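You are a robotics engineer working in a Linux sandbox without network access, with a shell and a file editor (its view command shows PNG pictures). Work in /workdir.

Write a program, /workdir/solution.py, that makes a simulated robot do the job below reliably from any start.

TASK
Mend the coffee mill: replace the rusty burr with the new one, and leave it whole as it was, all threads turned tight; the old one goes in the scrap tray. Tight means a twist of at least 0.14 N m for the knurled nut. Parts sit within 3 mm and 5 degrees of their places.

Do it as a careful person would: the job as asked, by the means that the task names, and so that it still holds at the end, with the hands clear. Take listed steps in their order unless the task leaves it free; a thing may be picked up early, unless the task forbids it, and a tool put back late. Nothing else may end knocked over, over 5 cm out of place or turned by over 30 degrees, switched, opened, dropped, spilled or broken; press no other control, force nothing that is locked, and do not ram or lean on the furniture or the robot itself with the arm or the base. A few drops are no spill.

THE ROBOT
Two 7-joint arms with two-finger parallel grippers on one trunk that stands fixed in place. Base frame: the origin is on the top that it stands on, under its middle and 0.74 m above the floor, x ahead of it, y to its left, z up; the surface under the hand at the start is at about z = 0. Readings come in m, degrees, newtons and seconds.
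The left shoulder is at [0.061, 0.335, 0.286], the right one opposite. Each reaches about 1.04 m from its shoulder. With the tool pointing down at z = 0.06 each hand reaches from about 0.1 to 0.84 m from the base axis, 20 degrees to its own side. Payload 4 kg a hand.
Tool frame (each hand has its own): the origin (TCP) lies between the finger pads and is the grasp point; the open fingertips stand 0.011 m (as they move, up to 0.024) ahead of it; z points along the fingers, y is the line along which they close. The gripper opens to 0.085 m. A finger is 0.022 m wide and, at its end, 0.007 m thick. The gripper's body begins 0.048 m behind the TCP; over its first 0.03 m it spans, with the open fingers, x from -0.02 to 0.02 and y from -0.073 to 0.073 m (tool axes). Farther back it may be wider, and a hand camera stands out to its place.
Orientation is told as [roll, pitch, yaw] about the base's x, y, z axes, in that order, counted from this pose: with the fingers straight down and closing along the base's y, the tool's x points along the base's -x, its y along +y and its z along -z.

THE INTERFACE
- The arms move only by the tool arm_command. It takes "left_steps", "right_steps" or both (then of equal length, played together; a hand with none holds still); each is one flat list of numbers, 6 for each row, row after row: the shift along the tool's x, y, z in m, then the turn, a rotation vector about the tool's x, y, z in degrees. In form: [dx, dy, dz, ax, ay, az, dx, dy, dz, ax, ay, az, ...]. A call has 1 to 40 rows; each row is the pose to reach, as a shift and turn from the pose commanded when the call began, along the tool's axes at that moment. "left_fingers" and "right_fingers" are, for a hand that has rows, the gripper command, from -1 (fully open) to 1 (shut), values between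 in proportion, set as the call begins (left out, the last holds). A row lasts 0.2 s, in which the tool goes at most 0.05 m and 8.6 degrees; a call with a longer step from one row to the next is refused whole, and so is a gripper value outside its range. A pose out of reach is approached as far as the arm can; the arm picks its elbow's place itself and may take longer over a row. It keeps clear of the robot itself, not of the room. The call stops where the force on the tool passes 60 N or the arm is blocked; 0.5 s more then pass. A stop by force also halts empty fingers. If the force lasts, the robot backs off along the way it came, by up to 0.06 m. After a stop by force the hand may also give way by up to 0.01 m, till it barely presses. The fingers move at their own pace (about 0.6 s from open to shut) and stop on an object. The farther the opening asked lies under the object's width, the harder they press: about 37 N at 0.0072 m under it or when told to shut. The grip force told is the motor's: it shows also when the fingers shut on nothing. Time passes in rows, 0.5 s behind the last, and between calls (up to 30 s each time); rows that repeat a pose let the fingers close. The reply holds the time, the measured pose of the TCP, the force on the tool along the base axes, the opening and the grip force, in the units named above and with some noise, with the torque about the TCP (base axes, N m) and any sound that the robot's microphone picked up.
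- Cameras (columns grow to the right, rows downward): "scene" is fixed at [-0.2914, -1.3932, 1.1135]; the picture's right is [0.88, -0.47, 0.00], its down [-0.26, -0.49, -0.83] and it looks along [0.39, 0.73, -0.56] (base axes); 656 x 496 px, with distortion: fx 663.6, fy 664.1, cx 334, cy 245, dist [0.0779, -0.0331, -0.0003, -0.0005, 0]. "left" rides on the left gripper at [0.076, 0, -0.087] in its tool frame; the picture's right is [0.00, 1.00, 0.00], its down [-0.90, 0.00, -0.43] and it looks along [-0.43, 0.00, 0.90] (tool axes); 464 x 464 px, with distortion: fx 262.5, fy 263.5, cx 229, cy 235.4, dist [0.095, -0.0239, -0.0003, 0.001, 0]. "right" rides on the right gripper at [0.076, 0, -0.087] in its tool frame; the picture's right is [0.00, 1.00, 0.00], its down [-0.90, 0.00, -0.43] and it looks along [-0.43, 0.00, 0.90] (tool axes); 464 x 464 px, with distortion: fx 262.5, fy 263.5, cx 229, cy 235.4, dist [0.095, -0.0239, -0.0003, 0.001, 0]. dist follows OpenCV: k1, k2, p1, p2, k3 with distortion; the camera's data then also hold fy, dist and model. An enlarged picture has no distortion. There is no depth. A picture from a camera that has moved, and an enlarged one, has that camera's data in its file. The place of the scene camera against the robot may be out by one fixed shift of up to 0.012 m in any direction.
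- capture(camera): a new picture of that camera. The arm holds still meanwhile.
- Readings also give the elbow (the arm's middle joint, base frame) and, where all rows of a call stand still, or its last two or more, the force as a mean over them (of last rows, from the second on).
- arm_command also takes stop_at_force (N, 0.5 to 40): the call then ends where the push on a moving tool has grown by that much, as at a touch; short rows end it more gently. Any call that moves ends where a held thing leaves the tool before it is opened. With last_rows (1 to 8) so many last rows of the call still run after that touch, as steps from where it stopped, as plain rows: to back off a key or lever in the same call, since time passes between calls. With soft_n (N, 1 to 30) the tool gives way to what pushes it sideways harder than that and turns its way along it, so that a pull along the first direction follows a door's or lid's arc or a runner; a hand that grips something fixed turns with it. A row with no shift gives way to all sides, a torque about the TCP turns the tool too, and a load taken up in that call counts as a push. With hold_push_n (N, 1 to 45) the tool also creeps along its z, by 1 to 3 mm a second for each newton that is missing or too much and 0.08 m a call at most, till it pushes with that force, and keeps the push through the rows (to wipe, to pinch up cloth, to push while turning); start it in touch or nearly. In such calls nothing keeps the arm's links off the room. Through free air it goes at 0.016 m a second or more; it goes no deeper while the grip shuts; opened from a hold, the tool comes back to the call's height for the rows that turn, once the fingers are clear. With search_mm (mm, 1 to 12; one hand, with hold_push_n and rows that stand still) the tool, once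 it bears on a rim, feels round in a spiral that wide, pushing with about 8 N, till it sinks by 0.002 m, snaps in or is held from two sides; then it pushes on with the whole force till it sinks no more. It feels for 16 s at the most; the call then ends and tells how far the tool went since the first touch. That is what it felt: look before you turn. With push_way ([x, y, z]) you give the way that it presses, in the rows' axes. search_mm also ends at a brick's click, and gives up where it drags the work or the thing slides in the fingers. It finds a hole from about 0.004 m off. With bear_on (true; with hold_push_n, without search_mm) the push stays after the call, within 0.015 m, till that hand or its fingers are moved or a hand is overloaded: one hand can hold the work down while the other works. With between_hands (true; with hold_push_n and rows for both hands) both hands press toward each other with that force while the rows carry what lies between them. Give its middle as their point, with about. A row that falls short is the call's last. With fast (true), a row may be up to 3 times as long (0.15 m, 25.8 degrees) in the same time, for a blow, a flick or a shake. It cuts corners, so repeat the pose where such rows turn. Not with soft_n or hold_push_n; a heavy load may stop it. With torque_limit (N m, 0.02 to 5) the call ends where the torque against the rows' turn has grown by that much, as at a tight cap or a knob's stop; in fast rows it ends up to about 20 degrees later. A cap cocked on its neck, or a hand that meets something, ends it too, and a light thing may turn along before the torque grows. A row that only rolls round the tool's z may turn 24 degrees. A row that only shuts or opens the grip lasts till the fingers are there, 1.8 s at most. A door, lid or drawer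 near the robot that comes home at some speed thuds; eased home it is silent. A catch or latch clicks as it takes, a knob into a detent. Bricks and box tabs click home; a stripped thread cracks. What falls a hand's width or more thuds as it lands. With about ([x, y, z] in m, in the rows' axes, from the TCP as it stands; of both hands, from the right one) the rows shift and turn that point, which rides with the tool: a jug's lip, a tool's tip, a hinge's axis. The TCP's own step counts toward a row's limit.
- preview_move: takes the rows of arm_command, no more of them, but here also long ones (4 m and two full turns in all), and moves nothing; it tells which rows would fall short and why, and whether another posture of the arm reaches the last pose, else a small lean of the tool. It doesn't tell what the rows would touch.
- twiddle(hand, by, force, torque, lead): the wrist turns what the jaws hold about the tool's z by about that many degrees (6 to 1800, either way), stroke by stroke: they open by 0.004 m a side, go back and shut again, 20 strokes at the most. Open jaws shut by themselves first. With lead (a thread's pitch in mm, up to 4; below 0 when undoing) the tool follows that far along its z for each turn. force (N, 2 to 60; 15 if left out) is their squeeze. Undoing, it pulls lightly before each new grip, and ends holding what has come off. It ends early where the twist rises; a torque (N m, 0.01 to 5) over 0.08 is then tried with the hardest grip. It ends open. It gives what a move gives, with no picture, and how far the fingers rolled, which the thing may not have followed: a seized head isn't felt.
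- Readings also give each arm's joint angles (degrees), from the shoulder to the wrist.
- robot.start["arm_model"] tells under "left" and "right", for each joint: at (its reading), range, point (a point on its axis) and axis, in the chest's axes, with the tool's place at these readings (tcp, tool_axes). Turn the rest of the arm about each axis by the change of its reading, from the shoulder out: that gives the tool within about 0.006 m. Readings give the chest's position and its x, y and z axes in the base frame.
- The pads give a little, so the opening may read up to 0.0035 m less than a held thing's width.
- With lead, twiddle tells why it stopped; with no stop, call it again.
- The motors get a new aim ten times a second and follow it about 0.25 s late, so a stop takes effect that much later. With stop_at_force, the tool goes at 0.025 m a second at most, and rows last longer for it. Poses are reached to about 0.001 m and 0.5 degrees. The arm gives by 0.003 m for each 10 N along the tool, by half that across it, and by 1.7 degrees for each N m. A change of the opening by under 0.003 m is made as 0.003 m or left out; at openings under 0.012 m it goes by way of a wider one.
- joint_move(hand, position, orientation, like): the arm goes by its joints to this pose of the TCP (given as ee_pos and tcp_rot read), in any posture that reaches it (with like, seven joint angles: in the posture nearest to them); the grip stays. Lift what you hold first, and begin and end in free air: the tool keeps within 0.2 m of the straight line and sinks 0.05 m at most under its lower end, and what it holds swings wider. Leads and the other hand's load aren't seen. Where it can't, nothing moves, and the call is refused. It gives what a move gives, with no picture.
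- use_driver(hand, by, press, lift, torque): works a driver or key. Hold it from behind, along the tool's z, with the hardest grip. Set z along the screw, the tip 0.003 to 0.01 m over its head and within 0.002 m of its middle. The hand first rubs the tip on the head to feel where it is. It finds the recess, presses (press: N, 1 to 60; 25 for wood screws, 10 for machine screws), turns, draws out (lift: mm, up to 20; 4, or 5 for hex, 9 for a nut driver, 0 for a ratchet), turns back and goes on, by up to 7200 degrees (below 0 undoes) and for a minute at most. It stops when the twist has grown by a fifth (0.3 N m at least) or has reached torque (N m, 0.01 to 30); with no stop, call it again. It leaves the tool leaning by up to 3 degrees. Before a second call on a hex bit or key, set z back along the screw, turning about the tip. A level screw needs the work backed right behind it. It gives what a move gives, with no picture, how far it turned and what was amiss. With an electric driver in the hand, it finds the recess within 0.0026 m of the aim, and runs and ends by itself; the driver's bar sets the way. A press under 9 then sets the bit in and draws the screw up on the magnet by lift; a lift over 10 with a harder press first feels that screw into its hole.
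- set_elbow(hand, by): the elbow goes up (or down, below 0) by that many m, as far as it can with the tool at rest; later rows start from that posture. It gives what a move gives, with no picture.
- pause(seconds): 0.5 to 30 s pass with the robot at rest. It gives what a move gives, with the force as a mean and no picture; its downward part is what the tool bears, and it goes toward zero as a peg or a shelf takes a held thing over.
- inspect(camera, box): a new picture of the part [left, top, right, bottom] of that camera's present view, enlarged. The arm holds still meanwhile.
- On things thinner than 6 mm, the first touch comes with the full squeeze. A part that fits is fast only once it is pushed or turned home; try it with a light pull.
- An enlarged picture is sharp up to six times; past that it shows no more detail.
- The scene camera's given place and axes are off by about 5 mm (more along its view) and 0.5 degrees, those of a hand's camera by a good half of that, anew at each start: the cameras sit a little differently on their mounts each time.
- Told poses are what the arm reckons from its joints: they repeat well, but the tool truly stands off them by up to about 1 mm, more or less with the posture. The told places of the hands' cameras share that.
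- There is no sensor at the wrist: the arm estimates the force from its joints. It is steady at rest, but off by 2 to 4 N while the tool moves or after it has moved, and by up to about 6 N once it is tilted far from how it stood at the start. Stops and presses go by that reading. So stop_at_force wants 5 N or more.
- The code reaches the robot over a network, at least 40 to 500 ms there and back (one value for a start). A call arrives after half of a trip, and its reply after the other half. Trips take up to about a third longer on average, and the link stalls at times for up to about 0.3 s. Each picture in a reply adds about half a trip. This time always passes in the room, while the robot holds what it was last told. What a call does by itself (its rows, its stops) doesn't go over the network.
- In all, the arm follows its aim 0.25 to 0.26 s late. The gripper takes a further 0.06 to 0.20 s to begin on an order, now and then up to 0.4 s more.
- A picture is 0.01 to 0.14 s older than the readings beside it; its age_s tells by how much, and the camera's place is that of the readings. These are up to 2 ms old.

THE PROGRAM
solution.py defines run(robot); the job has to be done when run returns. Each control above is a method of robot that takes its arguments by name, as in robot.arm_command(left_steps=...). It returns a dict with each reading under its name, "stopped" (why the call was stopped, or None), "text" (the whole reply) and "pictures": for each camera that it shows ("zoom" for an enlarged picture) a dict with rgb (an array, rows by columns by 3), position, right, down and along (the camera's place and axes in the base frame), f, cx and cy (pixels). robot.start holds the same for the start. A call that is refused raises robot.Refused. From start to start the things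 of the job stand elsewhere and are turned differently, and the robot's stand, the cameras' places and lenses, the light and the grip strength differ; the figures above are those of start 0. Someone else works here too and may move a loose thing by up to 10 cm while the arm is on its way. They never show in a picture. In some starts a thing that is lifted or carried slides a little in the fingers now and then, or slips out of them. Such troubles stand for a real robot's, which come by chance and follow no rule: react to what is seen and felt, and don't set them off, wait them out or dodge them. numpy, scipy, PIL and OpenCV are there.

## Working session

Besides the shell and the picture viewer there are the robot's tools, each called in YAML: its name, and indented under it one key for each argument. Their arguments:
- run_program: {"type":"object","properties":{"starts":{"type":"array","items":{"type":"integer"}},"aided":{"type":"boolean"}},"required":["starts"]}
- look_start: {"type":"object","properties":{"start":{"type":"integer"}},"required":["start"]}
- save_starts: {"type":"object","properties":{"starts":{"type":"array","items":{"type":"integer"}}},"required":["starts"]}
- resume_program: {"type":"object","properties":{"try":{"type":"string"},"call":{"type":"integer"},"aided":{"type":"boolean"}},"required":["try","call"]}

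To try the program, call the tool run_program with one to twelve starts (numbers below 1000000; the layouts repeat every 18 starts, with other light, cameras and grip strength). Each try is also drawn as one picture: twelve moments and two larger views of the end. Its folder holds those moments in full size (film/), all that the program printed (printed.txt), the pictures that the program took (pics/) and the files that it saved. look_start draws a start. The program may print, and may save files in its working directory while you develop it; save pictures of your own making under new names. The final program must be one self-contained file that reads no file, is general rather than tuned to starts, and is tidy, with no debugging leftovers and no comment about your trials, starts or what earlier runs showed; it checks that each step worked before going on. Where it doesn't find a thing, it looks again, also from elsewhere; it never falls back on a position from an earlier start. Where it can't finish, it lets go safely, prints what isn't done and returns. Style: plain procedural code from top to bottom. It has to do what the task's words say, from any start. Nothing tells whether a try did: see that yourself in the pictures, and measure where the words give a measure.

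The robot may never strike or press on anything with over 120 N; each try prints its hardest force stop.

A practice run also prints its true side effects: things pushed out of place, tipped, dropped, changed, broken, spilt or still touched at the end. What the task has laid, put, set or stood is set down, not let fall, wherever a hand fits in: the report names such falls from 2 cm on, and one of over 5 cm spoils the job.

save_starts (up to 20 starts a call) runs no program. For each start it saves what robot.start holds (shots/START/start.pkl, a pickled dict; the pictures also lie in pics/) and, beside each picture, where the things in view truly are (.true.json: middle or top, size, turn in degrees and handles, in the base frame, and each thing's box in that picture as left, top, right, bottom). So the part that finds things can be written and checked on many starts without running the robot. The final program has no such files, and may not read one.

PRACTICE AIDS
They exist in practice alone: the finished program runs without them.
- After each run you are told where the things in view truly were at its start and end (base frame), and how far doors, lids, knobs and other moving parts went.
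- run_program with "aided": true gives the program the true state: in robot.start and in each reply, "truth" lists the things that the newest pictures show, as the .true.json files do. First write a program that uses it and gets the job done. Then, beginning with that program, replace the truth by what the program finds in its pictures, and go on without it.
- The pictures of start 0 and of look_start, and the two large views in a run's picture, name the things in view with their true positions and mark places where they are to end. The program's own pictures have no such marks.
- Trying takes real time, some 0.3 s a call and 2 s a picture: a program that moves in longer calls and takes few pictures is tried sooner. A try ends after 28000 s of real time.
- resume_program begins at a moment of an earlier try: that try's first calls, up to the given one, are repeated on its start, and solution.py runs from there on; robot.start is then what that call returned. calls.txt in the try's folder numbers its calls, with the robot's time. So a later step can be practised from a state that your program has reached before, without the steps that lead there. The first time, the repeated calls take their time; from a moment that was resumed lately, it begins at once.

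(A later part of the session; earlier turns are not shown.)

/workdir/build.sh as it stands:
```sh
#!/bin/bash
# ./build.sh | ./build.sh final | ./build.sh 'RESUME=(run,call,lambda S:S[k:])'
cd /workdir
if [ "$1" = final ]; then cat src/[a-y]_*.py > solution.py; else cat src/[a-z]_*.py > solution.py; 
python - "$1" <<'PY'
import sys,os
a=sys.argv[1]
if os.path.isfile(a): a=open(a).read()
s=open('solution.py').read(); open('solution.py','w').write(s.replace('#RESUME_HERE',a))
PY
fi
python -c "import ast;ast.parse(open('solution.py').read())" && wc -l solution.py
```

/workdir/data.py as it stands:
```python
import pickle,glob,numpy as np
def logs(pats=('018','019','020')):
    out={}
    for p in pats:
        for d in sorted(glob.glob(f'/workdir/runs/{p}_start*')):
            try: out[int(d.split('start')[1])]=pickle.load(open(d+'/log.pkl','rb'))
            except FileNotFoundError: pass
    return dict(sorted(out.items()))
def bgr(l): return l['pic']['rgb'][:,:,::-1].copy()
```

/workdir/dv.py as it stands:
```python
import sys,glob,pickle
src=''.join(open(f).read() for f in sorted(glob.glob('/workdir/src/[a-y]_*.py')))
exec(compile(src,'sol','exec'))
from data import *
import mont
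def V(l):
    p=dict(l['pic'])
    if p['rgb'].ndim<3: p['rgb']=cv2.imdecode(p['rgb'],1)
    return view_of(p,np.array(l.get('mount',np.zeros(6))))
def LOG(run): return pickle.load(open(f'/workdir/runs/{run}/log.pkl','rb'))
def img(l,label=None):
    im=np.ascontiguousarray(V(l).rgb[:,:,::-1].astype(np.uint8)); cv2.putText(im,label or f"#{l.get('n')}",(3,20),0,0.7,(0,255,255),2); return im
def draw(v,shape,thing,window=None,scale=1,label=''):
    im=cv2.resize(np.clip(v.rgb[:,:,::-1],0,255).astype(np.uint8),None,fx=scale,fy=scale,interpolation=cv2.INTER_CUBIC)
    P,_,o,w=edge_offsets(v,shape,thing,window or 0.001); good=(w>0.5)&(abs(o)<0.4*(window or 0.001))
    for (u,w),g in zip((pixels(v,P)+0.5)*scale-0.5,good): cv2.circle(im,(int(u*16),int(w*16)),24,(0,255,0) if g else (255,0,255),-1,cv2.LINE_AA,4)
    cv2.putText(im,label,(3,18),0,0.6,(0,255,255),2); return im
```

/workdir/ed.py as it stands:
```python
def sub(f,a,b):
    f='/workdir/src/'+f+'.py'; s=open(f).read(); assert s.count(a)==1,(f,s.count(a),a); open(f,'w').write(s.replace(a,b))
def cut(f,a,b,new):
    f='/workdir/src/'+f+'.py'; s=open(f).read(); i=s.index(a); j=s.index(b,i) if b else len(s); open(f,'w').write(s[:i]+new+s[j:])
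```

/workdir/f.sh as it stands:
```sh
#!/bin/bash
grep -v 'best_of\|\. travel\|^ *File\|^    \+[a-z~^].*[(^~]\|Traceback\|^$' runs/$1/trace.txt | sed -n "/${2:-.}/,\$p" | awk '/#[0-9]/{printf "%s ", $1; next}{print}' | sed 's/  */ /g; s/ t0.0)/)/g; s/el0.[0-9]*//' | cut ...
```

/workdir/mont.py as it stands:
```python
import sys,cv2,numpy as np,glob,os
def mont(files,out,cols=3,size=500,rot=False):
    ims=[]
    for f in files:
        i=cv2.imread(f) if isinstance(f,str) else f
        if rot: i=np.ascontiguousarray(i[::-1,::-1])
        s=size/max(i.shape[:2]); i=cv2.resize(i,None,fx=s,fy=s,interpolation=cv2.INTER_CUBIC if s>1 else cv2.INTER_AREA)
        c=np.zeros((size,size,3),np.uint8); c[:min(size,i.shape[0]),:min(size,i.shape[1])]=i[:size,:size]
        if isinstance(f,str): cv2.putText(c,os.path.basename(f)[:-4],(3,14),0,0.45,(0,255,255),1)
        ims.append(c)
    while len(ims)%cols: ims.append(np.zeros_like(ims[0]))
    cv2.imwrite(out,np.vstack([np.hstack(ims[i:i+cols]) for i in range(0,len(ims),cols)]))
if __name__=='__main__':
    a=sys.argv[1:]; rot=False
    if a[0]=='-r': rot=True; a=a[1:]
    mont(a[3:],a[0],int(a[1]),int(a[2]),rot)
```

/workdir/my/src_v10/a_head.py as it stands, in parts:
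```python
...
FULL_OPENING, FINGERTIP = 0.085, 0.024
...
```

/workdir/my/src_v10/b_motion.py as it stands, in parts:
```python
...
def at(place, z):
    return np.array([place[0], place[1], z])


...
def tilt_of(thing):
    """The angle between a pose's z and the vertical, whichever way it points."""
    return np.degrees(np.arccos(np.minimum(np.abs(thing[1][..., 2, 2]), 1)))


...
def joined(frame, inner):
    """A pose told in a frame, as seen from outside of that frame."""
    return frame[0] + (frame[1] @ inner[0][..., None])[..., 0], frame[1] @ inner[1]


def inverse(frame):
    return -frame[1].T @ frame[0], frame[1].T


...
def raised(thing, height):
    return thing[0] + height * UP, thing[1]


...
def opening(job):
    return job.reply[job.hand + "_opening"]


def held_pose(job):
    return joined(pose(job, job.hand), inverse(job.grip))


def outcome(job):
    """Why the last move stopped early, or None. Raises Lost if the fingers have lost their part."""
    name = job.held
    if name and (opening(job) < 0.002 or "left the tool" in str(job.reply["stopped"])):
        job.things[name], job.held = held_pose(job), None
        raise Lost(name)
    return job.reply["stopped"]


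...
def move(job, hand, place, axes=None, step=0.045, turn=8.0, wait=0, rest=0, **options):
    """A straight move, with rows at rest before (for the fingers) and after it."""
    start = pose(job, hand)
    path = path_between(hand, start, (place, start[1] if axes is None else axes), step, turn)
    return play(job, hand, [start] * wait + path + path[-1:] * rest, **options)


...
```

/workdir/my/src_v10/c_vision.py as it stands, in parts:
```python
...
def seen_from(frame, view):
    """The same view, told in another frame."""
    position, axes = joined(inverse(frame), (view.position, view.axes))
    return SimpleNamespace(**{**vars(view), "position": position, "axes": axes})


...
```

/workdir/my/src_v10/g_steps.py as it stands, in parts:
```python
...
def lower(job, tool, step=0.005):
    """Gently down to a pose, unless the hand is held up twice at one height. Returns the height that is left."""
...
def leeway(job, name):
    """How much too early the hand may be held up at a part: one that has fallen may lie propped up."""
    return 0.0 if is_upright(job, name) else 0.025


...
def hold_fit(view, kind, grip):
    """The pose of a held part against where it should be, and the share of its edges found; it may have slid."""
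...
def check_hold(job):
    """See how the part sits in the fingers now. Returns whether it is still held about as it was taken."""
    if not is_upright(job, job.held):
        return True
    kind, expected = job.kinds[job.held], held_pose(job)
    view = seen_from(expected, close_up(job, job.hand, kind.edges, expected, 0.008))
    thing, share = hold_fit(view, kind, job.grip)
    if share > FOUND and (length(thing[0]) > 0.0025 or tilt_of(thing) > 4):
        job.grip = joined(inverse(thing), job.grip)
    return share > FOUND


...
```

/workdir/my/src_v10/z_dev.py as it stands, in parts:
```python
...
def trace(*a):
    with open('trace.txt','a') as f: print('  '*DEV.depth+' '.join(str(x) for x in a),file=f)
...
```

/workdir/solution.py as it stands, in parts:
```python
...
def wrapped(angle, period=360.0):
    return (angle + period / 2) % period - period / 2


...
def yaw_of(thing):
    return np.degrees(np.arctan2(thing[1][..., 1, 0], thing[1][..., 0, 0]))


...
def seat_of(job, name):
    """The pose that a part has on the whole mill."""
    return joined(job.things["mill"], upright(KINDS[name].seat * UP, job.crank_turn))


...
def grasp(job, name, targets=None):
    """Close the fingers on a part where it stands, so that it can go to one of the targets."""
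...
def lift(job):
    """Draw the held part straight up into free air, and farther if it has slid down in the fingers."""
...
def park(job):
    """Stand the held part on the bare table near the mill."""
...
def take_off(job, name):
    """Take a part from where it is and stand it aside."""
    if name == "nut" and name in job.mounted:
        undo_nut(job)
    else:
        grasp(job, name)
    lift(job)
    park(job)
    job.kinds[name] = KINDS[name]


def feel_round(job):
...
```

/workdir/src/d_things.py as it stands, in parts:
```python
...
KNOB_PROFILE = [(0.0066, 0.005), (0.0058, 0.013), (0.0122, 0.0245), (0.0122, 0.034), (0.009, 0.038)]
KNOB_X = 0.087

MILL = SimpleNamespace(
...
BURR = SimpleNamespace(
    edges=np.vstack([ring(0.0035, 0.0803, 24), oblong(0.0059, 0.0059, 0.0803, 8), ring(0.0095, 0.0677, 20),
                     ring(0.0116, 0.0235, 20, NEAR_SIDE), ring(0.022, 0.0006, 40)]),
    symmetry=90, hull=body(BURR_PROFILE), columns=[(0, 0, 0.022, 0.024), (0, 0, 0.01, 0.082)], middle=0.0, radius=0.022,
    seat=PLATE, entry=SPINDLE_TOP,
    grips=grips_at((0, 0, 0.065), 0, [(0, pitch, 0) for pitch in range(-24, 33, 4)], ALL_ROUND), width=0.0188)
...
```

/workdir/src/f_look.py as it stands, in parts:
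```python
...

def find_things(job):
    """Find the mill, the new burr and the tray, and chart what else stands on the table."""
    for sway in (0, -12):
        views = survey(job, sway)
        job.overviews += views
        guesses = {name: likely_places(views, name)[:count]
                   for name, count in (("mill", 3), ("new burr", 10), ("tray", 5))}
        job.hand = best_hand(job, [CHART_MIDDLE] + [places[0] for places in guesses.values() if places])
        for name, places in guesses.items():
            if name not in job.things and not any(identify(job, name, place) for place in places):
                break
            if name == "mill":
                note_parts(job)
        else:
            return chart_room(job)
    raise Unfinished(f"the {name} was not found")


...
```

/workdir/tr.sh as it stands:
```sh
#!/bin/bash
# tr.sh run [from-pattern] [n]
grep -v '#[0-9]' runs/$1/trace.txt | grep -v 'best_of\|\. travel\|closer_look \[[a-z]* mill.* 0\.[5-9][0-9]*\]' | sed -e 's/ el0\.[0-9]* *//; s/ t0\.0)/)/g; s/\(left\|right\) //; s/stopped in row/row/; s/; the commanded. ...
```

```bash
cd /workdir && ./f.sh 073_start98 "STATE.*turn_over" 90 | cut -c1-230
```

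```text
STATE 337 ('turn_over', ('new burr',))
> turn_over [new burr]
 > grasp [new burr [arr arr]]
#39 #40 . closer_look [right new burr P(214.1,55.8,0.0 y-9.6)] -> [P(213.1,56.5,0.0 y-9.0) 0.5836] | true 217,57 z[-0.02, 0.048] y78.0 t100
 . lower [T(242.8,55.1,33.2 y-6 l28.6)] -> -0.0008 t=601.3 r T(242.3,54.6,32.4 y-6 l28.3) F[-1.2, 1.4, -1.8] o0.0372 g0.1  
 < grasp -> None t=602.5 r T(242.1,54.9,32.9 y-5 l28.3) F[-2.0, 2.8, 0.1] o0.0176 g43.0  
 . check_hold [] -> True | true 217,57 z[-0.02, 0.048] y78.0 t100
 . carry [P(558.9,59.2,82.1 y120.0 t88.0)] -> True t=612.3 r T(572.0,27.9,110.6 y110 l65.3) F[-0.5, 0.1, -4.6] o0.0176 g42.7  
 . lower [T(572.1,29.7,72.7 y110 l65.1)] -> 0.0002 t=614.5 r T(572.0,29.9,72.9 y110 l64.9) F[0.2, 1.7, -2.4] o0.0176 g42.8  
 SLIP new burr P(213.1,56.5,0.0 y-9.0) t=617.0 r T(586.5,-36.6,105.1 y110 l64.8) F[1.1, -0.2, -0.2] o0.0372 g0.0  None
< turn_over -> None t=617.0 r T(586.5,-36.6,105.1 y110 l64.8) F[1.1, -0.2, -0.2] o0.0372 g0.0  
STATE 352 ('find_again', ('new burr',))
#41 #42 #43 #44 #45 #46 best_rest [0.559, 0.059, 0.0] -> 0.8747 P(574.3,42.4,0.0 y45.5)
STATE 363 ('put_back', ('new burr',))
> put_back [new burr]
 > grasp [new burr [arr arr]]
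#47 #48 . closer_look [right new burr P(574.3,42.4,0.0 y-44.5)] -> [P(574.5,42.3,0.0 y-43.6) 0.9034] | true 576,42 z[0.0, 0.082] y-134.0 t0
#49 . closer_look [right new burr P(574.5,42.3,0.0 y-43.6)] -> [P(575.1,42.3,0.0 y-42.2) 0.8091] | true 576,42 z[0.0, 0.082] y-134.0 t0
 . lower [T(575.1,42.3,65.0 y178 l12.0)] -> -0.0001 t=657.0 r T(575.1,41.5,64.9 y178 l12.2) F[0.7, 0.5, -1.9] o0.0372 g0.1  
 < grasp -> None t=658.0 r T(575.1,41.8,65.1 y178 l12.2) F[0.7, 0.6, -2.1] o0.0189 g42.6  
#50 . check_hold [] -> False | true 572,42 z[0.005, 0.087] y-91.0 t1
 > put_on [90 0.1130]
 . carry [P(181.7,-76.1,251.0 y-55.2)] -> True t=664.9 r T(181.8,-74.4,317.8 y164 l12.0) F[0.5, 0.2, -4.5] o0.012 g42.7  
#51 . closer_look [right mill P(181.7,-76.1,0.0 y36.8)] -> [P(182.3,-76.3,0.0 y36.8) 0.9853] | true 183,-76 z[0.0, 0.206] y-143.0 t0
#52 . check_hold [] -> True | true 179,-73 z[0.217, 0.3] y-105.0 t0
 . lower [T(180.1,-75.9,181.4 y165 l12.2)] -> 0.1199 t=667.6 r T(177.5,-72.6,301.3 y165 l11.8) F[-1.2, -0.9, -3.2] o0.012 g43.1  
 . lower [T(180.5,-76.9,181.4 y165 l12.2)] -> 0.1006 t=676.4 r T(180.9,-76.7,282.0 y165 l12.2) F[-0.1, 1.3, -4.0] o0.012 g43.1  
 . lower [T(186.3,-77.4,181.4 y165 l12.2)] -> 0.0274 t=690.6 r T(186.1,-76.9,208.8 y165 l10.6) F[1.0, 1.1, -0.5] o0.012 g43.2  
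#53 . check_hold [] -> False | true 183,-76 z[0.113, 0.195] y-106.0 t0
 . carry [P(182.3,-76.3,251.0 y-55.2)] -> True t=711.4 r T(180.6,-75.8,320.4 y165 l12.1) F[-1.1, 2.0, -5.0] o0.012 g42.8  
#54 . closer_look [right mill P(182.3,-76.3,0.0 y36.8)] -> [P(182.5,-76.6,0.0 y36.6) 1.0000] | true 183,-76 z[0.0, 0.206] y-144.0 t0
#55 . check_hold [] -> False | true 179,-75 z[0.223, 0.307] y-105.0 t2
#56 . check_hold [] -> False | true 179,-75 z[0.223, 0.307] y-105.0 t2
 > park []
 . carry [P(190.0,140.0,40.0 y-60.0)] -> True t=715.0 r T(188.4,141.4,109.5 y160 l12.4) F[0.3, 0.5, -2.5] o0.012 g43.0  
#57 . check_hold [] -> False | true 187,143 z[0.013, 0.097] y-110.0 t2
 . lower [T(187.8,140.6,66.4 y160 l12.2)] -> 0.0293 t=717.4 r T(189.7,141.0,95.7 y160 l11.7) F[1.6, -0.4, -4.2] o0.012 g42.9  
 . carry [P(610.0,-160.0,40.0 y-60.0)] -> True t=725.4 r T(607.2,-158.5,109.4 y160 l12.1) F[-0.1, 0.0, -3.5] o0.012 g42.6  
#58 . check_hold [] -> False | true 604,-157 z[0.014, 0.096] y-110.0 t0
 . lower [T(607.8,-159.4,66.4 y160 l12.2)] -> 0.0294 t=727.8 r T(610.0,-159.2,95.8 y160 l12.2) F[-0.1, -1.0, -0.5] o0.012 g43.2  
 . carry [P(210.0,260.0,40.0 y0.0)] -> True t=735.9 r T(209.1,258.6,109.0 y-140 l11.8) F[1.8, 1.3, -4.9] o0.012 g42.9  
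#59 . check_hold [] -> False | true 207,257 z[0.013, 0.095] y-50.0 t0
 . lower [T(208.4,258.4,66.4 y-140 l12.2)] -> 0.0295 t=738.3 r T(208.2,258.9,95.9 y-140 l12.6) F[1.3, 0.6, -3.2] o0.012 g43.0  
 . carry [P(290.0,200.0,40.0 y0.0)] -> True t=741.0 r T(288.2,197.7,108.9 y-140 l12.2) F[0.6, 0.5, -4.0] o0.012 g42.8  
#60 . check_hold [] -> False | true 286,195 z[0.013, 0.095] y-50.0 t0
 . lower [T(288.4,198.4,66.4 y-140 l12.2)] -> 0.0295 t=743.4 r T(289.3,199.8,95.9 y-140 l12.5) F[1.4, 0.6, -2.9] o0.012 g42.5  
 . carry [P(590.0,-20.0,40.0 y0.0)] -> True t=748.4 r T(588.8,-20.6,109.2 y-140 l12.3) F[1.5, 0.2, -3.0] o0.012 g43.0  
#61 . check_hold [] -> False | true 586,-23 z[0.013, 0.096] y-50.0 t0
 . lower [T(588.4,-21.6,66.4 y-140 l12.2)] -> 0.0294 t=750.9 r T(589.5,-21.4,95.8 y-140 l12.2) F[0.8, -0.4, -4.2] o0.012 g43.0  
 ! park Unfinished('the new burr could not be set down')
 ! put_on Unfinished('the new burr could not be set down')
 ! put_back Unfinished('the new burr could not be set down')
STATE 418 ('park', ())
> park []
 . carry [P(730.0,-220.0,40.0 y0.0)] -> True t=754.9 r T(727.8,-221.3,108.7 y-140 l12.2) F[1.5, -0.5, -5.1] o0.012 g43.1  
#62 . check_hold [] -> False | true 725,-224 z[0.012, 0.095] y-50.0 t0
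 . lower [T(728.4,-221.6,66.4 y-140 l12.2)] -> 0.0294 t=757.4 r T(730.0,-221.1,95.8 y-140 l12.2) F[1.3, 1.6, -2.0] o0.012 g43.2  
 . carry [P(70.0,160.0,40.0 y120.0)] -> True t=766.5 r T(72.9,160.3,108.3 y-20 l11.8) F[0.3, -0.6, -2.9] o0.012 g42.7  
#63 . check_hold [] -> False | true 77,158 z[0.012, 0.095] y70.0 t1
 . lower [T(72.2,159.4,66.4 y-20 l12.2)] -> 0.0295 t=768.8 r T(72.0,160.5,95.9 y-20 l12.4) F[0.8, 1.9, -2.0] o0.012 g41.6  
 . carry [P(270.0,80.0,40.0 y120.0)] -> True t=772.4 r T(272.1,80.3,109.5 y-20 l12.1) F[0.0, 1.8, -3.3] o0.012 g42.9  
#64 . check_hold [] -> False | true 276,79 z[0.013, 0.096] y70.0 t1
 . lower [T(272.2,79.4,66.4 y-20 l12.2)] -> 0.0293 t=774.8 r T(272.0,80.4,95.7 y-20 l12.0) F[-1.3, -1.5, -3.4] o0.012 g42.9  
 . carry [P(630.0,-280.0,40.0 y60.0)] -> True t=782.3 r T(630.3,-281.3,110.4 y-80 l12.2) F[0.8, -0.2, -2.7] o0.012 g43.0  
#65 . check_hold [] -> False | true 631,-285 z[0.014, 0.097] y10.0 t1
 . lower [T(630.6,-282.2,66.4 y-80 l12.2)] -> 0.0295 t=784.7 r T(631.5,-281.6,95.9 y-80 l11.9) F[0.7, 0.0, -0.5] o0.012 g42.9  
 . carry [P(510.0,120.0,40.0 y60.0)] -> True t=791.0 r T(509.8,117.9,108.7 y-80 l12.2) F[-0.4, 1.1, -2.7] o0.012 g43.0  
#66 . check_hold [] -> False | true 509,114 z[0.012, 0.095] y10.0 t1
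 . lower [T(510.6,117.8,66.4 y-80 l12.2)] -> 0.0294 t=793.4 r T(511.0,118.5,95.8 y-80 l12.1) F[-1.6, 0.7, -0.1] o0.012 g42.7  
 ! park Unfinished('the new burr could not be set down')
cpu 29.85429945
```

View /workdir/runs/073_start98/film.png

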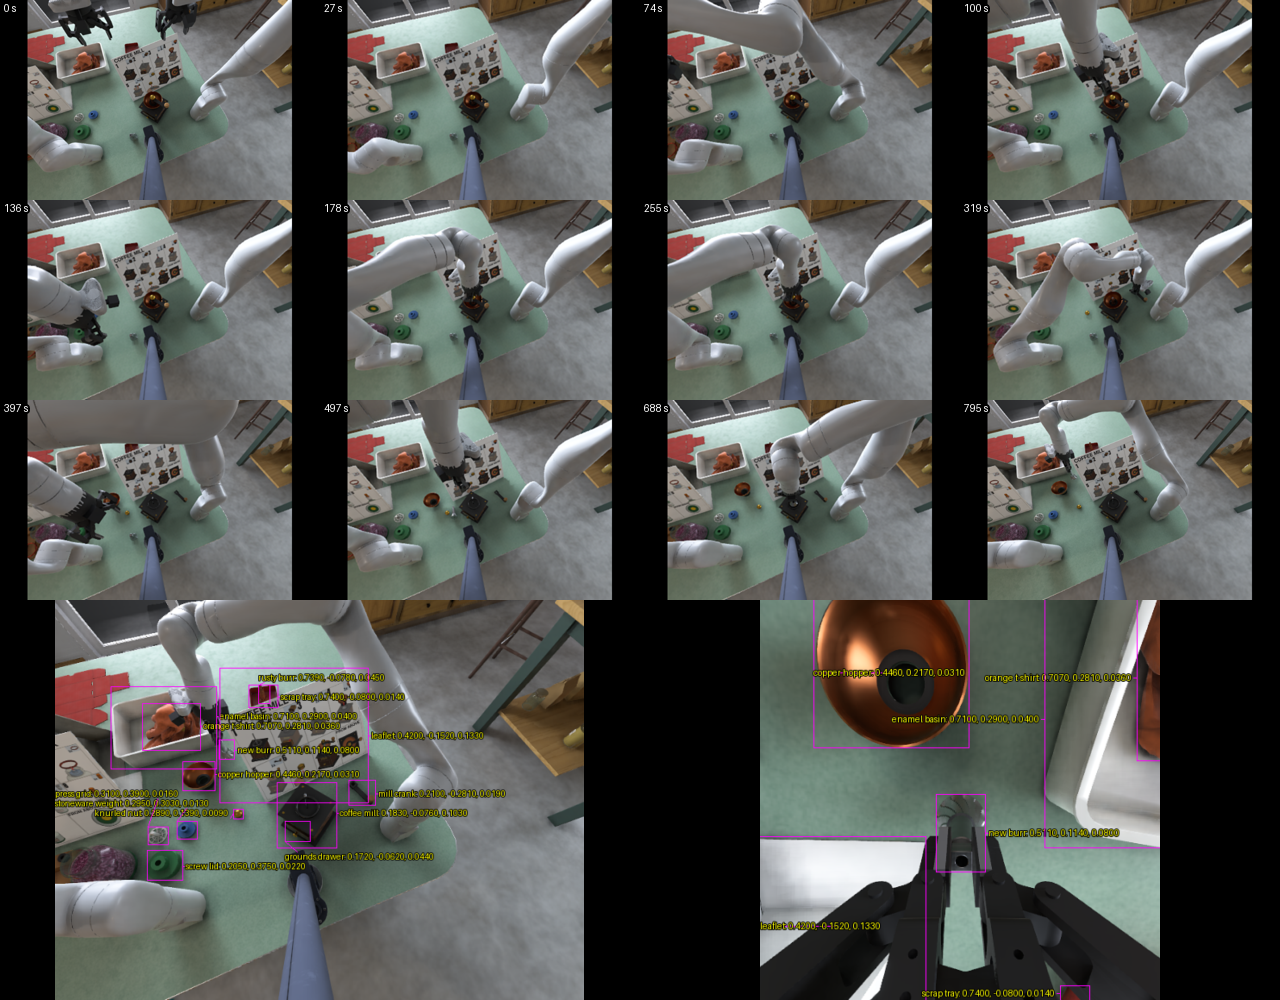

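```bash
cd /workdir && cat > t37.py <<'E'
from dv import *
L=LOG('073_start98'); ims=[]
for n in (50,52,53,55,57,58,61,64):
    l=L[n]; grip=(at(l['grip'][0],0.097),l['grip'][1]); ex=joined(l['pose'],inverse(grip)); v=seen_from(ex,V(l))
    t,s=hold_fit(v,BURR,grip); w=joined(ex,t)
    print(n,l['opening'],np.round(t[0]*1e3,1),round(tilt_of(t),1),round(s,2),np.round(w[0]*1e3,1),l['truth']['new burr']['centre'],l['truth']['new burr']['foot_top_z'])
    ims.append(draw(v,BURR.edges,t,label=f'{n} {s:.2f}'))
mont.mont(ims,'my/a.png',4,360)
E
python t37.py
```

```text
50 0.012 [-3.2 -2.3 -1.7] 0.9 0.59 [571.6  42.2   6.7] [0.572, 0.042, 0.046] [0.005, 0.087]
52 0.012 [-3.  -1.9 -1.2] 0.9 0.65 [178.5 -73.2 219.6] [0.179, -0.073, 0.258] [0.217, 0.3]
53 0.012 [-3.5 -2.5 -1.1] 0.8 0.37 [182.  -75.6 110.7] [0.183, -0.076, 0.154] [0.113, 0.195]
55 0.012 [-2.9 -2.1  0.3] 0.5 0.45 [179.3 -75.3 223.7] [0.179, -0.075, 0.265] [0.223, 0.307]
57 0.012 [-3.6 -2.4 -0.7] 0.3 0.36 [187.3 143.   11.8] [0.187, 0.143, 0.055] [0.013, 0.097]
58 0.012 [-4.5 -3.6 -0.2] 1.4 0.43 [ 603.9 -157.1   12.2] [0.604, -0.157, 0.055] [0.014, 0.096]
61 0.012 [-3.3 -1.7 -0.4] 0.7 0.3 [587.4 -20.7  11.8] [0.586, -0.023, 0.054] [0.013, 0.096]
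64 0.012 [-4.1 -3.3 -0.5] 1.6 0.38 [274.8  78.8  12. ] [0.276, 0.079, 0.055] [0.013, 0.096]
```

View /workdir/my/a.png

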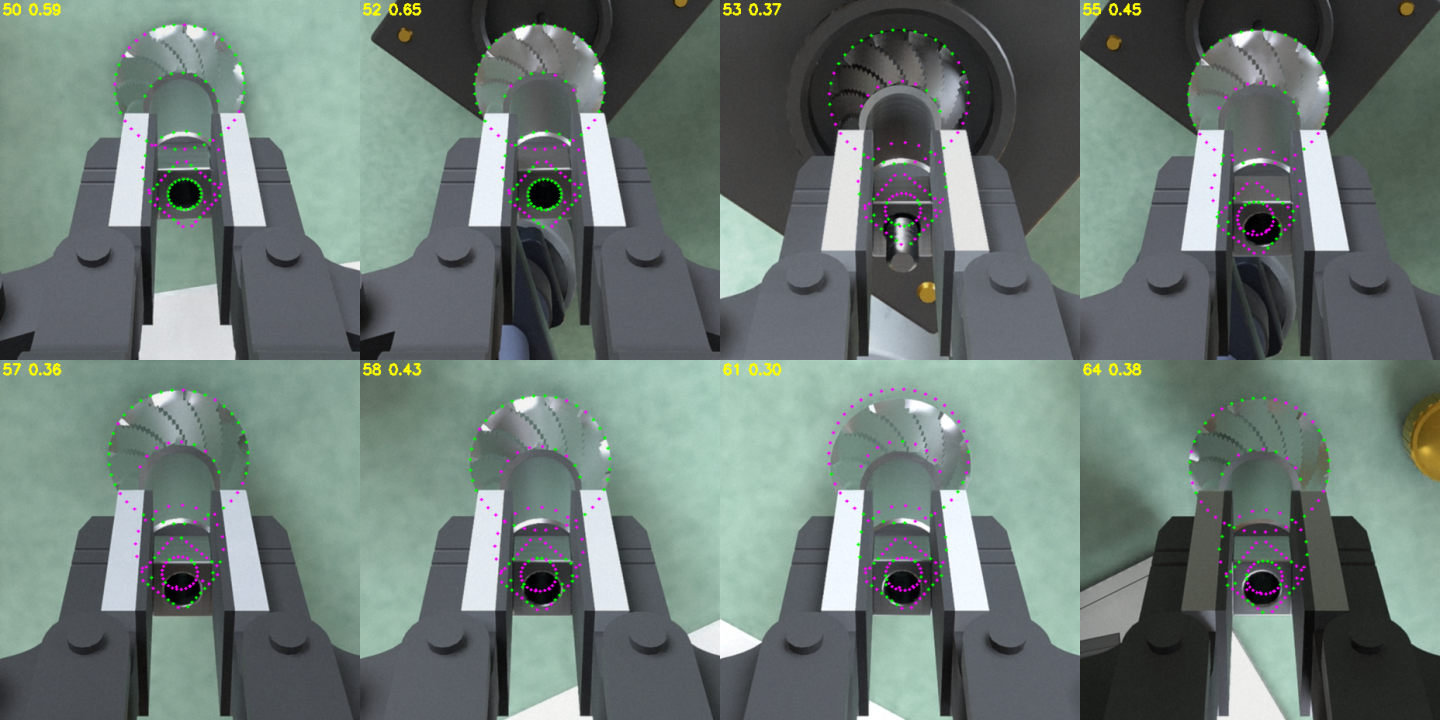

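```bash
cd /workdir && cat > /tmp/e.py <<'E'
from ed import *
sub('g_steps','''        return True
    kind, expected = job.kinds[job.held], held_pose(job)
''','''        return True
    if job.kinds[job.held] is BURR and opening(job) < BURR.width - 0.004:       # it hangs by its square end
        job.grip = at(job.grip[0], SQUARE_END + FINGERTIP), job.grip[1]
        return False
    kind, expected = job.kinds[job.held], held_pose(job)
''')
sub('d_things','KNOB_X = 0.087\n','KNOB_X, SQUARE_END = 0.087, 0.073\n')
sub('g_steps','''    name = job.held
    check_hold(job)
    move(job, job.hand, *joined(raised(target, 0.015), job.grip), step=0.02)
    if lower(job, joined(raised(target, -0.003), job.grip), step=0.003) > 0.014 + leeway(job, name):
''','''    name = job.held
    doubt = leeway(job, name) if check_hold(job) else 0.02
    move(job, job.hand, *joined(raised(target, 0.015 + doubt), job.grip), step=0.02)
    if lower(job, joined(raised(target, -0.003), job.grip), step=0.003) > 0.014 + doubt:
''')
E
PYTHONPATH=. python /tmp/e.py; ./build.sh 'RESUME=("runs/073_start98",363); ORIG="072_start98"'; awk 'length>120' src/[a-y]_*.py; sed -n 360,372p runs/073_start98/calls.txt | cut -c1-150; ./tr.sh 072_start101 "do_up_nut" 50
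```

```text
1905 solution.py
360 630.2 s inspect
361 640.4 s joint_move
362 640.4 s capture
363 640.5 s inspect
364 642.9 s arm_command
365 650.5 s joint_move
366 651.4 s arm_command
367 651.4 s capture
368 651.5 s inspect
369 653.4 s arm_command
370 653.4 s inspect
371 654.4 s arm_command
372 657.0 s arm_command
  > do_up_nut []
    . stroke [-220] -> None  t=558.9 l T(643.4,432.3,226.9 y79 l0.1) F[-4.5, -1.5, 5.0] o0.0279 g37.9
    . stroke [-220] -> None  t=573.2 l T(643.7,432.9,226.8 y79 l0.4) F[-5.3, 1.4, 5.2] o0.0272 g37.7
    . stroke [-220] -> None  t=587.5 l T(643.6,432.5,225.8 y80 l0.3) F[-5.4, 0.9, 5.1] o0.0275 g38.0
    . stroke [-220] -> None  t=599.9 l T(643.9,432.8,225.5 y80 l0.2) F[-5.0, -0.8, 0.4] o0.0279 g37.5
    . stroke [-220] -> None  t=611.6 l T(643.8,432.8,225.7 y79 l0.3) F[-4.9, 2.4, -0.9] o0.0272 g38.2
    . stroke [-220] -> None  t=623.6 l T(643.7,432.6,224.0 y80 l0.3) F[-6.2, 2.9, 0.2] o0.0275 g38.4
    . stroke [-220] -> None  t=635.3 l T(643.6,432.6,223.8 y80 l0.1) F[-5.4, 0.2, 1.7] o0.0279 g37.7
    . stroke [-220] -> None  t=647.2 l T(643.8,432.2,223.6 y79 l0.2) F[-4.8, 1.1, -0.1] o0.0272 g37.7
    . stroke [-220] -> None  t=660.3 l T(643.8,431.8,222.5 y79 l0.3) F[-4.7, -0.8, 2.0] o0.0272 g37.6
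      stop: row 4 (hand): the torque grew by the amount asked
    . stroke [-220] -> row 4 (hand): the torque grew by the amount asked
    . crest_twist [] -> -0.0037  t=694.5 l T(644.7,432.0,222.3 y160 l0.3) F[-0.9, 0.7, 0.5] o0.0272 g37.5
      stop: row 8 (hand): the torque grew by the amount asked
    . stroke [-220] -> row 8 (hand): the torque grew by the amount asked
    . crest_twist [] -> 0.3653  t=726.4 l T(644.6,432.1,222.5 y160 l0.2) F[-0.4, -1.5, 0.7] o0.0272 g37.4
    . crest_twist [] -> 0.3646  t=749.9 l T(644.8,432.0,222.3 y160 l0.2) F[-0.4, 0.3, 1.3] o0.0272 g37.8
  < do_up_nut  -> 0.3646  t=752.6 l T(644.7,432.1,297.1 y160 l0.1) F[-0.4, 1.0, -0.8] o0.0462 g0.1
< put_back_nut  -> None  t=752.6 l T(644.7,432.1,297.1 y160 l0.1) F[-0.4, 1.0, -0.8] o0.0462 g0.1
STATE 422 ('check_mill', ())
> check_mill []
  . closer_look [nut P(645.9,432.0,196.0 y141.4)] -> [P(645.6,432.0,196.0 y141.4) 0.9134]   | true 644,433 z[0.196, 0.214] y26.0 t0
  . height_of [nut P(645.6,432.0,196.0 y141.4)] -> 0.1961   | true 644,433 z[0.196, 0.214] y26.0 t0
  . closer_look [hopper P(646.3,431.7,113.0 y141.2)] -> [P(646.2,432.0,113.0 y141.2) 0.7758]   | true 644,433 z[0.113, 0.176] y150.0 t0
  . height_of [hopper P(646.2,432.0,113.0 y141.2)] -> 0.1125   | true 644,433 z[0.113, 0.176] y150.0 t0
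< check_mill  -> None  t=760.7 l T(169.4,740.8,480.2 y-105 l20.3) F[-2.3, -0.1, 2.1] o0.0462 g0.1
cpu 35.206060299
```

resume_program:
  try: "073_start98"
  call: 363
  aided: true

```text
start 98: the program ran to its end; ended at 952 s after 202 calls; force stops 0; side effects: none; picture: runs/074_start98/film.png
truly, at the start (base frame, m): coffee mill middle [0.183, -0.076, 0.103], turned -143.0 degrees; grounds drawer middle [0.172, -0.062, 0.044], turned -143.0 degrees; new burr middle [0.067, 0.101, 0.041], turned 81.0 degrees; copper hopper middle [0.183, -0.076, 0.144], turned -143.0 degrees; mill crank middle [0.148, -0.102, 0.201], turned -143.0 degrees; knurled nut middle [0.183, -0.076, 0.205], turned -143.0 degrees; rusty burr middle [0.183, -0.076, 0.154], turned -143.0 degrees; handmill scrap top [0.74, -0.08, 0.004], turned -10.0 degrees; leaflet middle [0.42, -0.152, 0.133], turned -82.0 degrees
truly, at the end (base frame, m): coffee mill middle [0.183, -0.076, 0.103], turned -143.0 degrees; grounds drawer middle [0.172, -0.062, 0.044], turned -143.0 degrees; new burr middle [0.183, -0.076, 0.154], turned -145.0 degrees; copper hopper middle [0.182, -0.075, 0.144], turned -142.0 degrees; mill crank middle [0.146, -0.1, 0.201], turned -147.0 degrees; knurled nut middle [0.183, -0.076, 0.205], turned 126.0 degrees; rusty burr middle [0.739, -0.078, 0.045], turned -109.0 degrees
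The mill is mended; its nut took a twist of 0.46 N m.
```

```bash
cd /workdir && cat > t38.py <<'E'
import re,glob
for d in sorted(glob.glob('runs/07[02]_*/trace.txt')):
    s=open(d).read()
    m=re.findall(r'closer_look \[\w+ crank P\([^)]* y(\S+) t\S+\)\] -> \[P\([^)]* y(\S+) t\S+\) (\S+)\]\s+\| true \S+ z\[(\S+), \S+ y(\S+) t(\d+)',s)
    on=[x for x in m if float(x[3])>0.15]
    if not on: continue
    w=lambda a:round((a+180)%360-180,1)
    t0=float(on[0][4])
    print(d[5:17],'noted',w(float(on[0][0])-t0),'looks',[w(float(x[1])-t0) for x in on[:2]],'true',[w(float(x[4])-t0) for x in on],'last look',w(float(on[-1][1])-t0))
E
python t38.py; ls runs/072_start101
```

```text
070_start82/ noted 1.4 looks [0.1, 0.0] true [0.0, 0.0, 9.0, 9.0, 9.0, 3.0] last look 3.0
070_start83/ noted 0.2 looks [-0.5, -0.6] true [0.0, 0.0, 1.0] last look 0.5
070_start84/ noted -1.5 looks [-0.3, -0.3] true [0.0, 0.0] last look -0.3
070_start85/ noted 0.6 looks [-0.2, -0.1] true [0.0, 0.0, -8.0, -8.0, -8.0, 2.0] last look 2.1
070_start86/ noted 0.1 looks [-1.0, -1.0] true [0.0, 0.0, -2.0, -2.0, -2.0, 2.0] last look 1.1
070_start87/ noted 0.8 looks [0.5, 0.6] true [0.0, 0.0, -2.0, -2.0, -2.0, 2.0] last look 2.2
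070_start88/ noted -1.0 looks [0.2, 0.3] true [0.0, 0.0, -1.0, -1.0, -1.0, 1.0] last look 0.7
070_start89/ noted 0.1 looks [-0.4, -0.5] true [0.0, 0.0, 0.0, 0.0, 0.0, 2.0] last look 1.9
070_start90/ noted 0.0 looks [0.2, 0.3] true [0.0, 0.0, -4.0, -4.0, -4.0, 2.0] last look 1.8
070_start91/ noted 0.8 looks [0.0, 0.0] true [0.0, 0.0, 7.0, 7.0, 7.0, 2.0] last look 2.3
070_start92/ noted -0.4 looks [-0.6, -0.6] true [0.0, 0.0, 8.0, 8.0, 8.0, 1.0] last look 1.0
070_start93/ noted 1.1 looks [-0.1, 0.0] true [0.0, 0.0, 9.0, 9.0, 9.0, 3.0] last look 2.2
072_start100 noted 1.2 looks [0.2, -0.2] true [0.0, 0.0, -2.0, -2.0, -2.0, 2.0] last look 2.7
072_start101 noted -2.4 looks [-0.3, -0.5] true [0.0, 0.0, -1.0] last look -1.0
072_start102 noted -1.0 looks [0.0, -0.1] true [0.0, 0.0, -2.0, -2.0, -2.0, 1.0] last look 0.6
072_start103 noted 0.1 looks [0.1, 0.0] true [0.0, 0.0, -7.0, -7.0, -7.0, 2.0] last look 1.8
072_start104 noted 0.9 looks [-0.5, -0.6] true [0.0, 0.0, 0.0, 0.0, 0.0, 2.0] last look 2.0
072_start105 noted -1.5 looks [0.3, 0.2] true [0.0, 0.0, -4.0, -4.0, -4.0, 0.0] last look -0.1
072_start94/ noted -0.4 looks [0.3, 0.2] true [0.0, 0.0, 1.0] last look 0.4
072_start95/ noted -1.9 looks [-0.2, -0.2] true [0.0, 0.0, -8.0, -8.0, -8.0, 0.0] last look -0.3
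072_start96/ noted 0.8 looks [0.8, 0.9] true [0.0, 0.0, 3.0] last look 3.2
072_start97/ noted 0.8 looks [0.5, 0.6] true [0.0, 0.0, 13.0, 13.0, 13.0, 2.0] last look 2.2
072_start98/ noted -2.2 looks [0.0, 0.0] true [0.0, 0.0] last look 0.0
072_start99/ noted 0.1 looks [-0.2, -0.3] true [0.0, 0.0, 7.0, 7.0, 7.0, 2.0] last look 1.4
calls.txt
film
film.png
log.pkl
pics
printed.txt
solution.py
state_0.pkl
state_108.pkl
state_131.pkl
state_152.pkl
state_176.pkl
state_200.pkl
state_223.pkl
state_258.pkl
state_273.pkl
state_284.pkl
state_40.pkl
state_422.pkl
trace.txt
```

```bash
cd /workdir && grep -n "SQUARE_END\|doubt" src/*.py | head && cat > /tmp/e.py <<'E'
from ed import *
sub('g_steps','''        grasp(job, name)
    lift(job)
    park(job)
''','''        grasp(job, name)
    if name == "crank" and {name, "rusty burr"} <= job.mounted:     # seen along its arm, its way is known best
        job.crank_turn += np.clip(wrapped(yaw_of(job.things[name]) - yaw_of(seat_of(job, name))), -3, 3)
    lift(job)
    park(job)
''')
E
PYTHONPATH=. python /tmp/e.py; rm -rf my/src_v11; cp -r src my/src_v11; ./build.sh final; awk 'length>120' solution.py; python -m pyflakes solution.py 2>&1 | head; grep -n "DEV\|trace\|truth\|pickle\|open(" solution.py | head; grep -h "twist" runs/07[02]_*/printed.txt | awk '{print $11}' | sort | tr '\n' ' '; ./tr.sh 072_start104 "do_up_nut" 30 | grep -i "crest\|stop"
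```

```text
src/d_things.py:28:KNOB_X, SQUARE_END = 0.087, 0.073
src/g_steps.py:87:        job.grip = at(job.grip[0], SQUARE_END + FINGERTIP), job.grip[1]
src/g_steps.py:139:    doubt = leeway(job, name) if check_hold(job) else 0.02
src/g_steps.py:140:    move(job, job.hand, *joined(raised(target, 0.015 + doubt), job.grip), step=0.02)
src/g_steps.py:141:    if lower(job, joined(raised(target, -0.003), job.grip), step=0.003) > 0.014 + doubt:
1763 solution.py
python3.13: No module named pyflakes
0.24 0.28 0.30 0.31 0.34 0.36 0.36 0.39 0.40 0.40 0.44 0.48 0.48 0.48 0.48 0.49 0.51 0.54 0.58 0.60 0.60 0.64       stop: row 16 (hand): the torque grew by the amount asked
    . crest_twist [] -> 0.2264  t=738.0 l T(426.8,257.8,221.9 y138 l0.4) F[-0.8, -0.6, 1.2] o0.028 g30.8
    . crest_twist [] -> 0.2420  t=767.9 l T(427.1,257.8,222.2 y138 l0.4) F[-0.1, 0.3, 0.0] o0.028 g31.0
```

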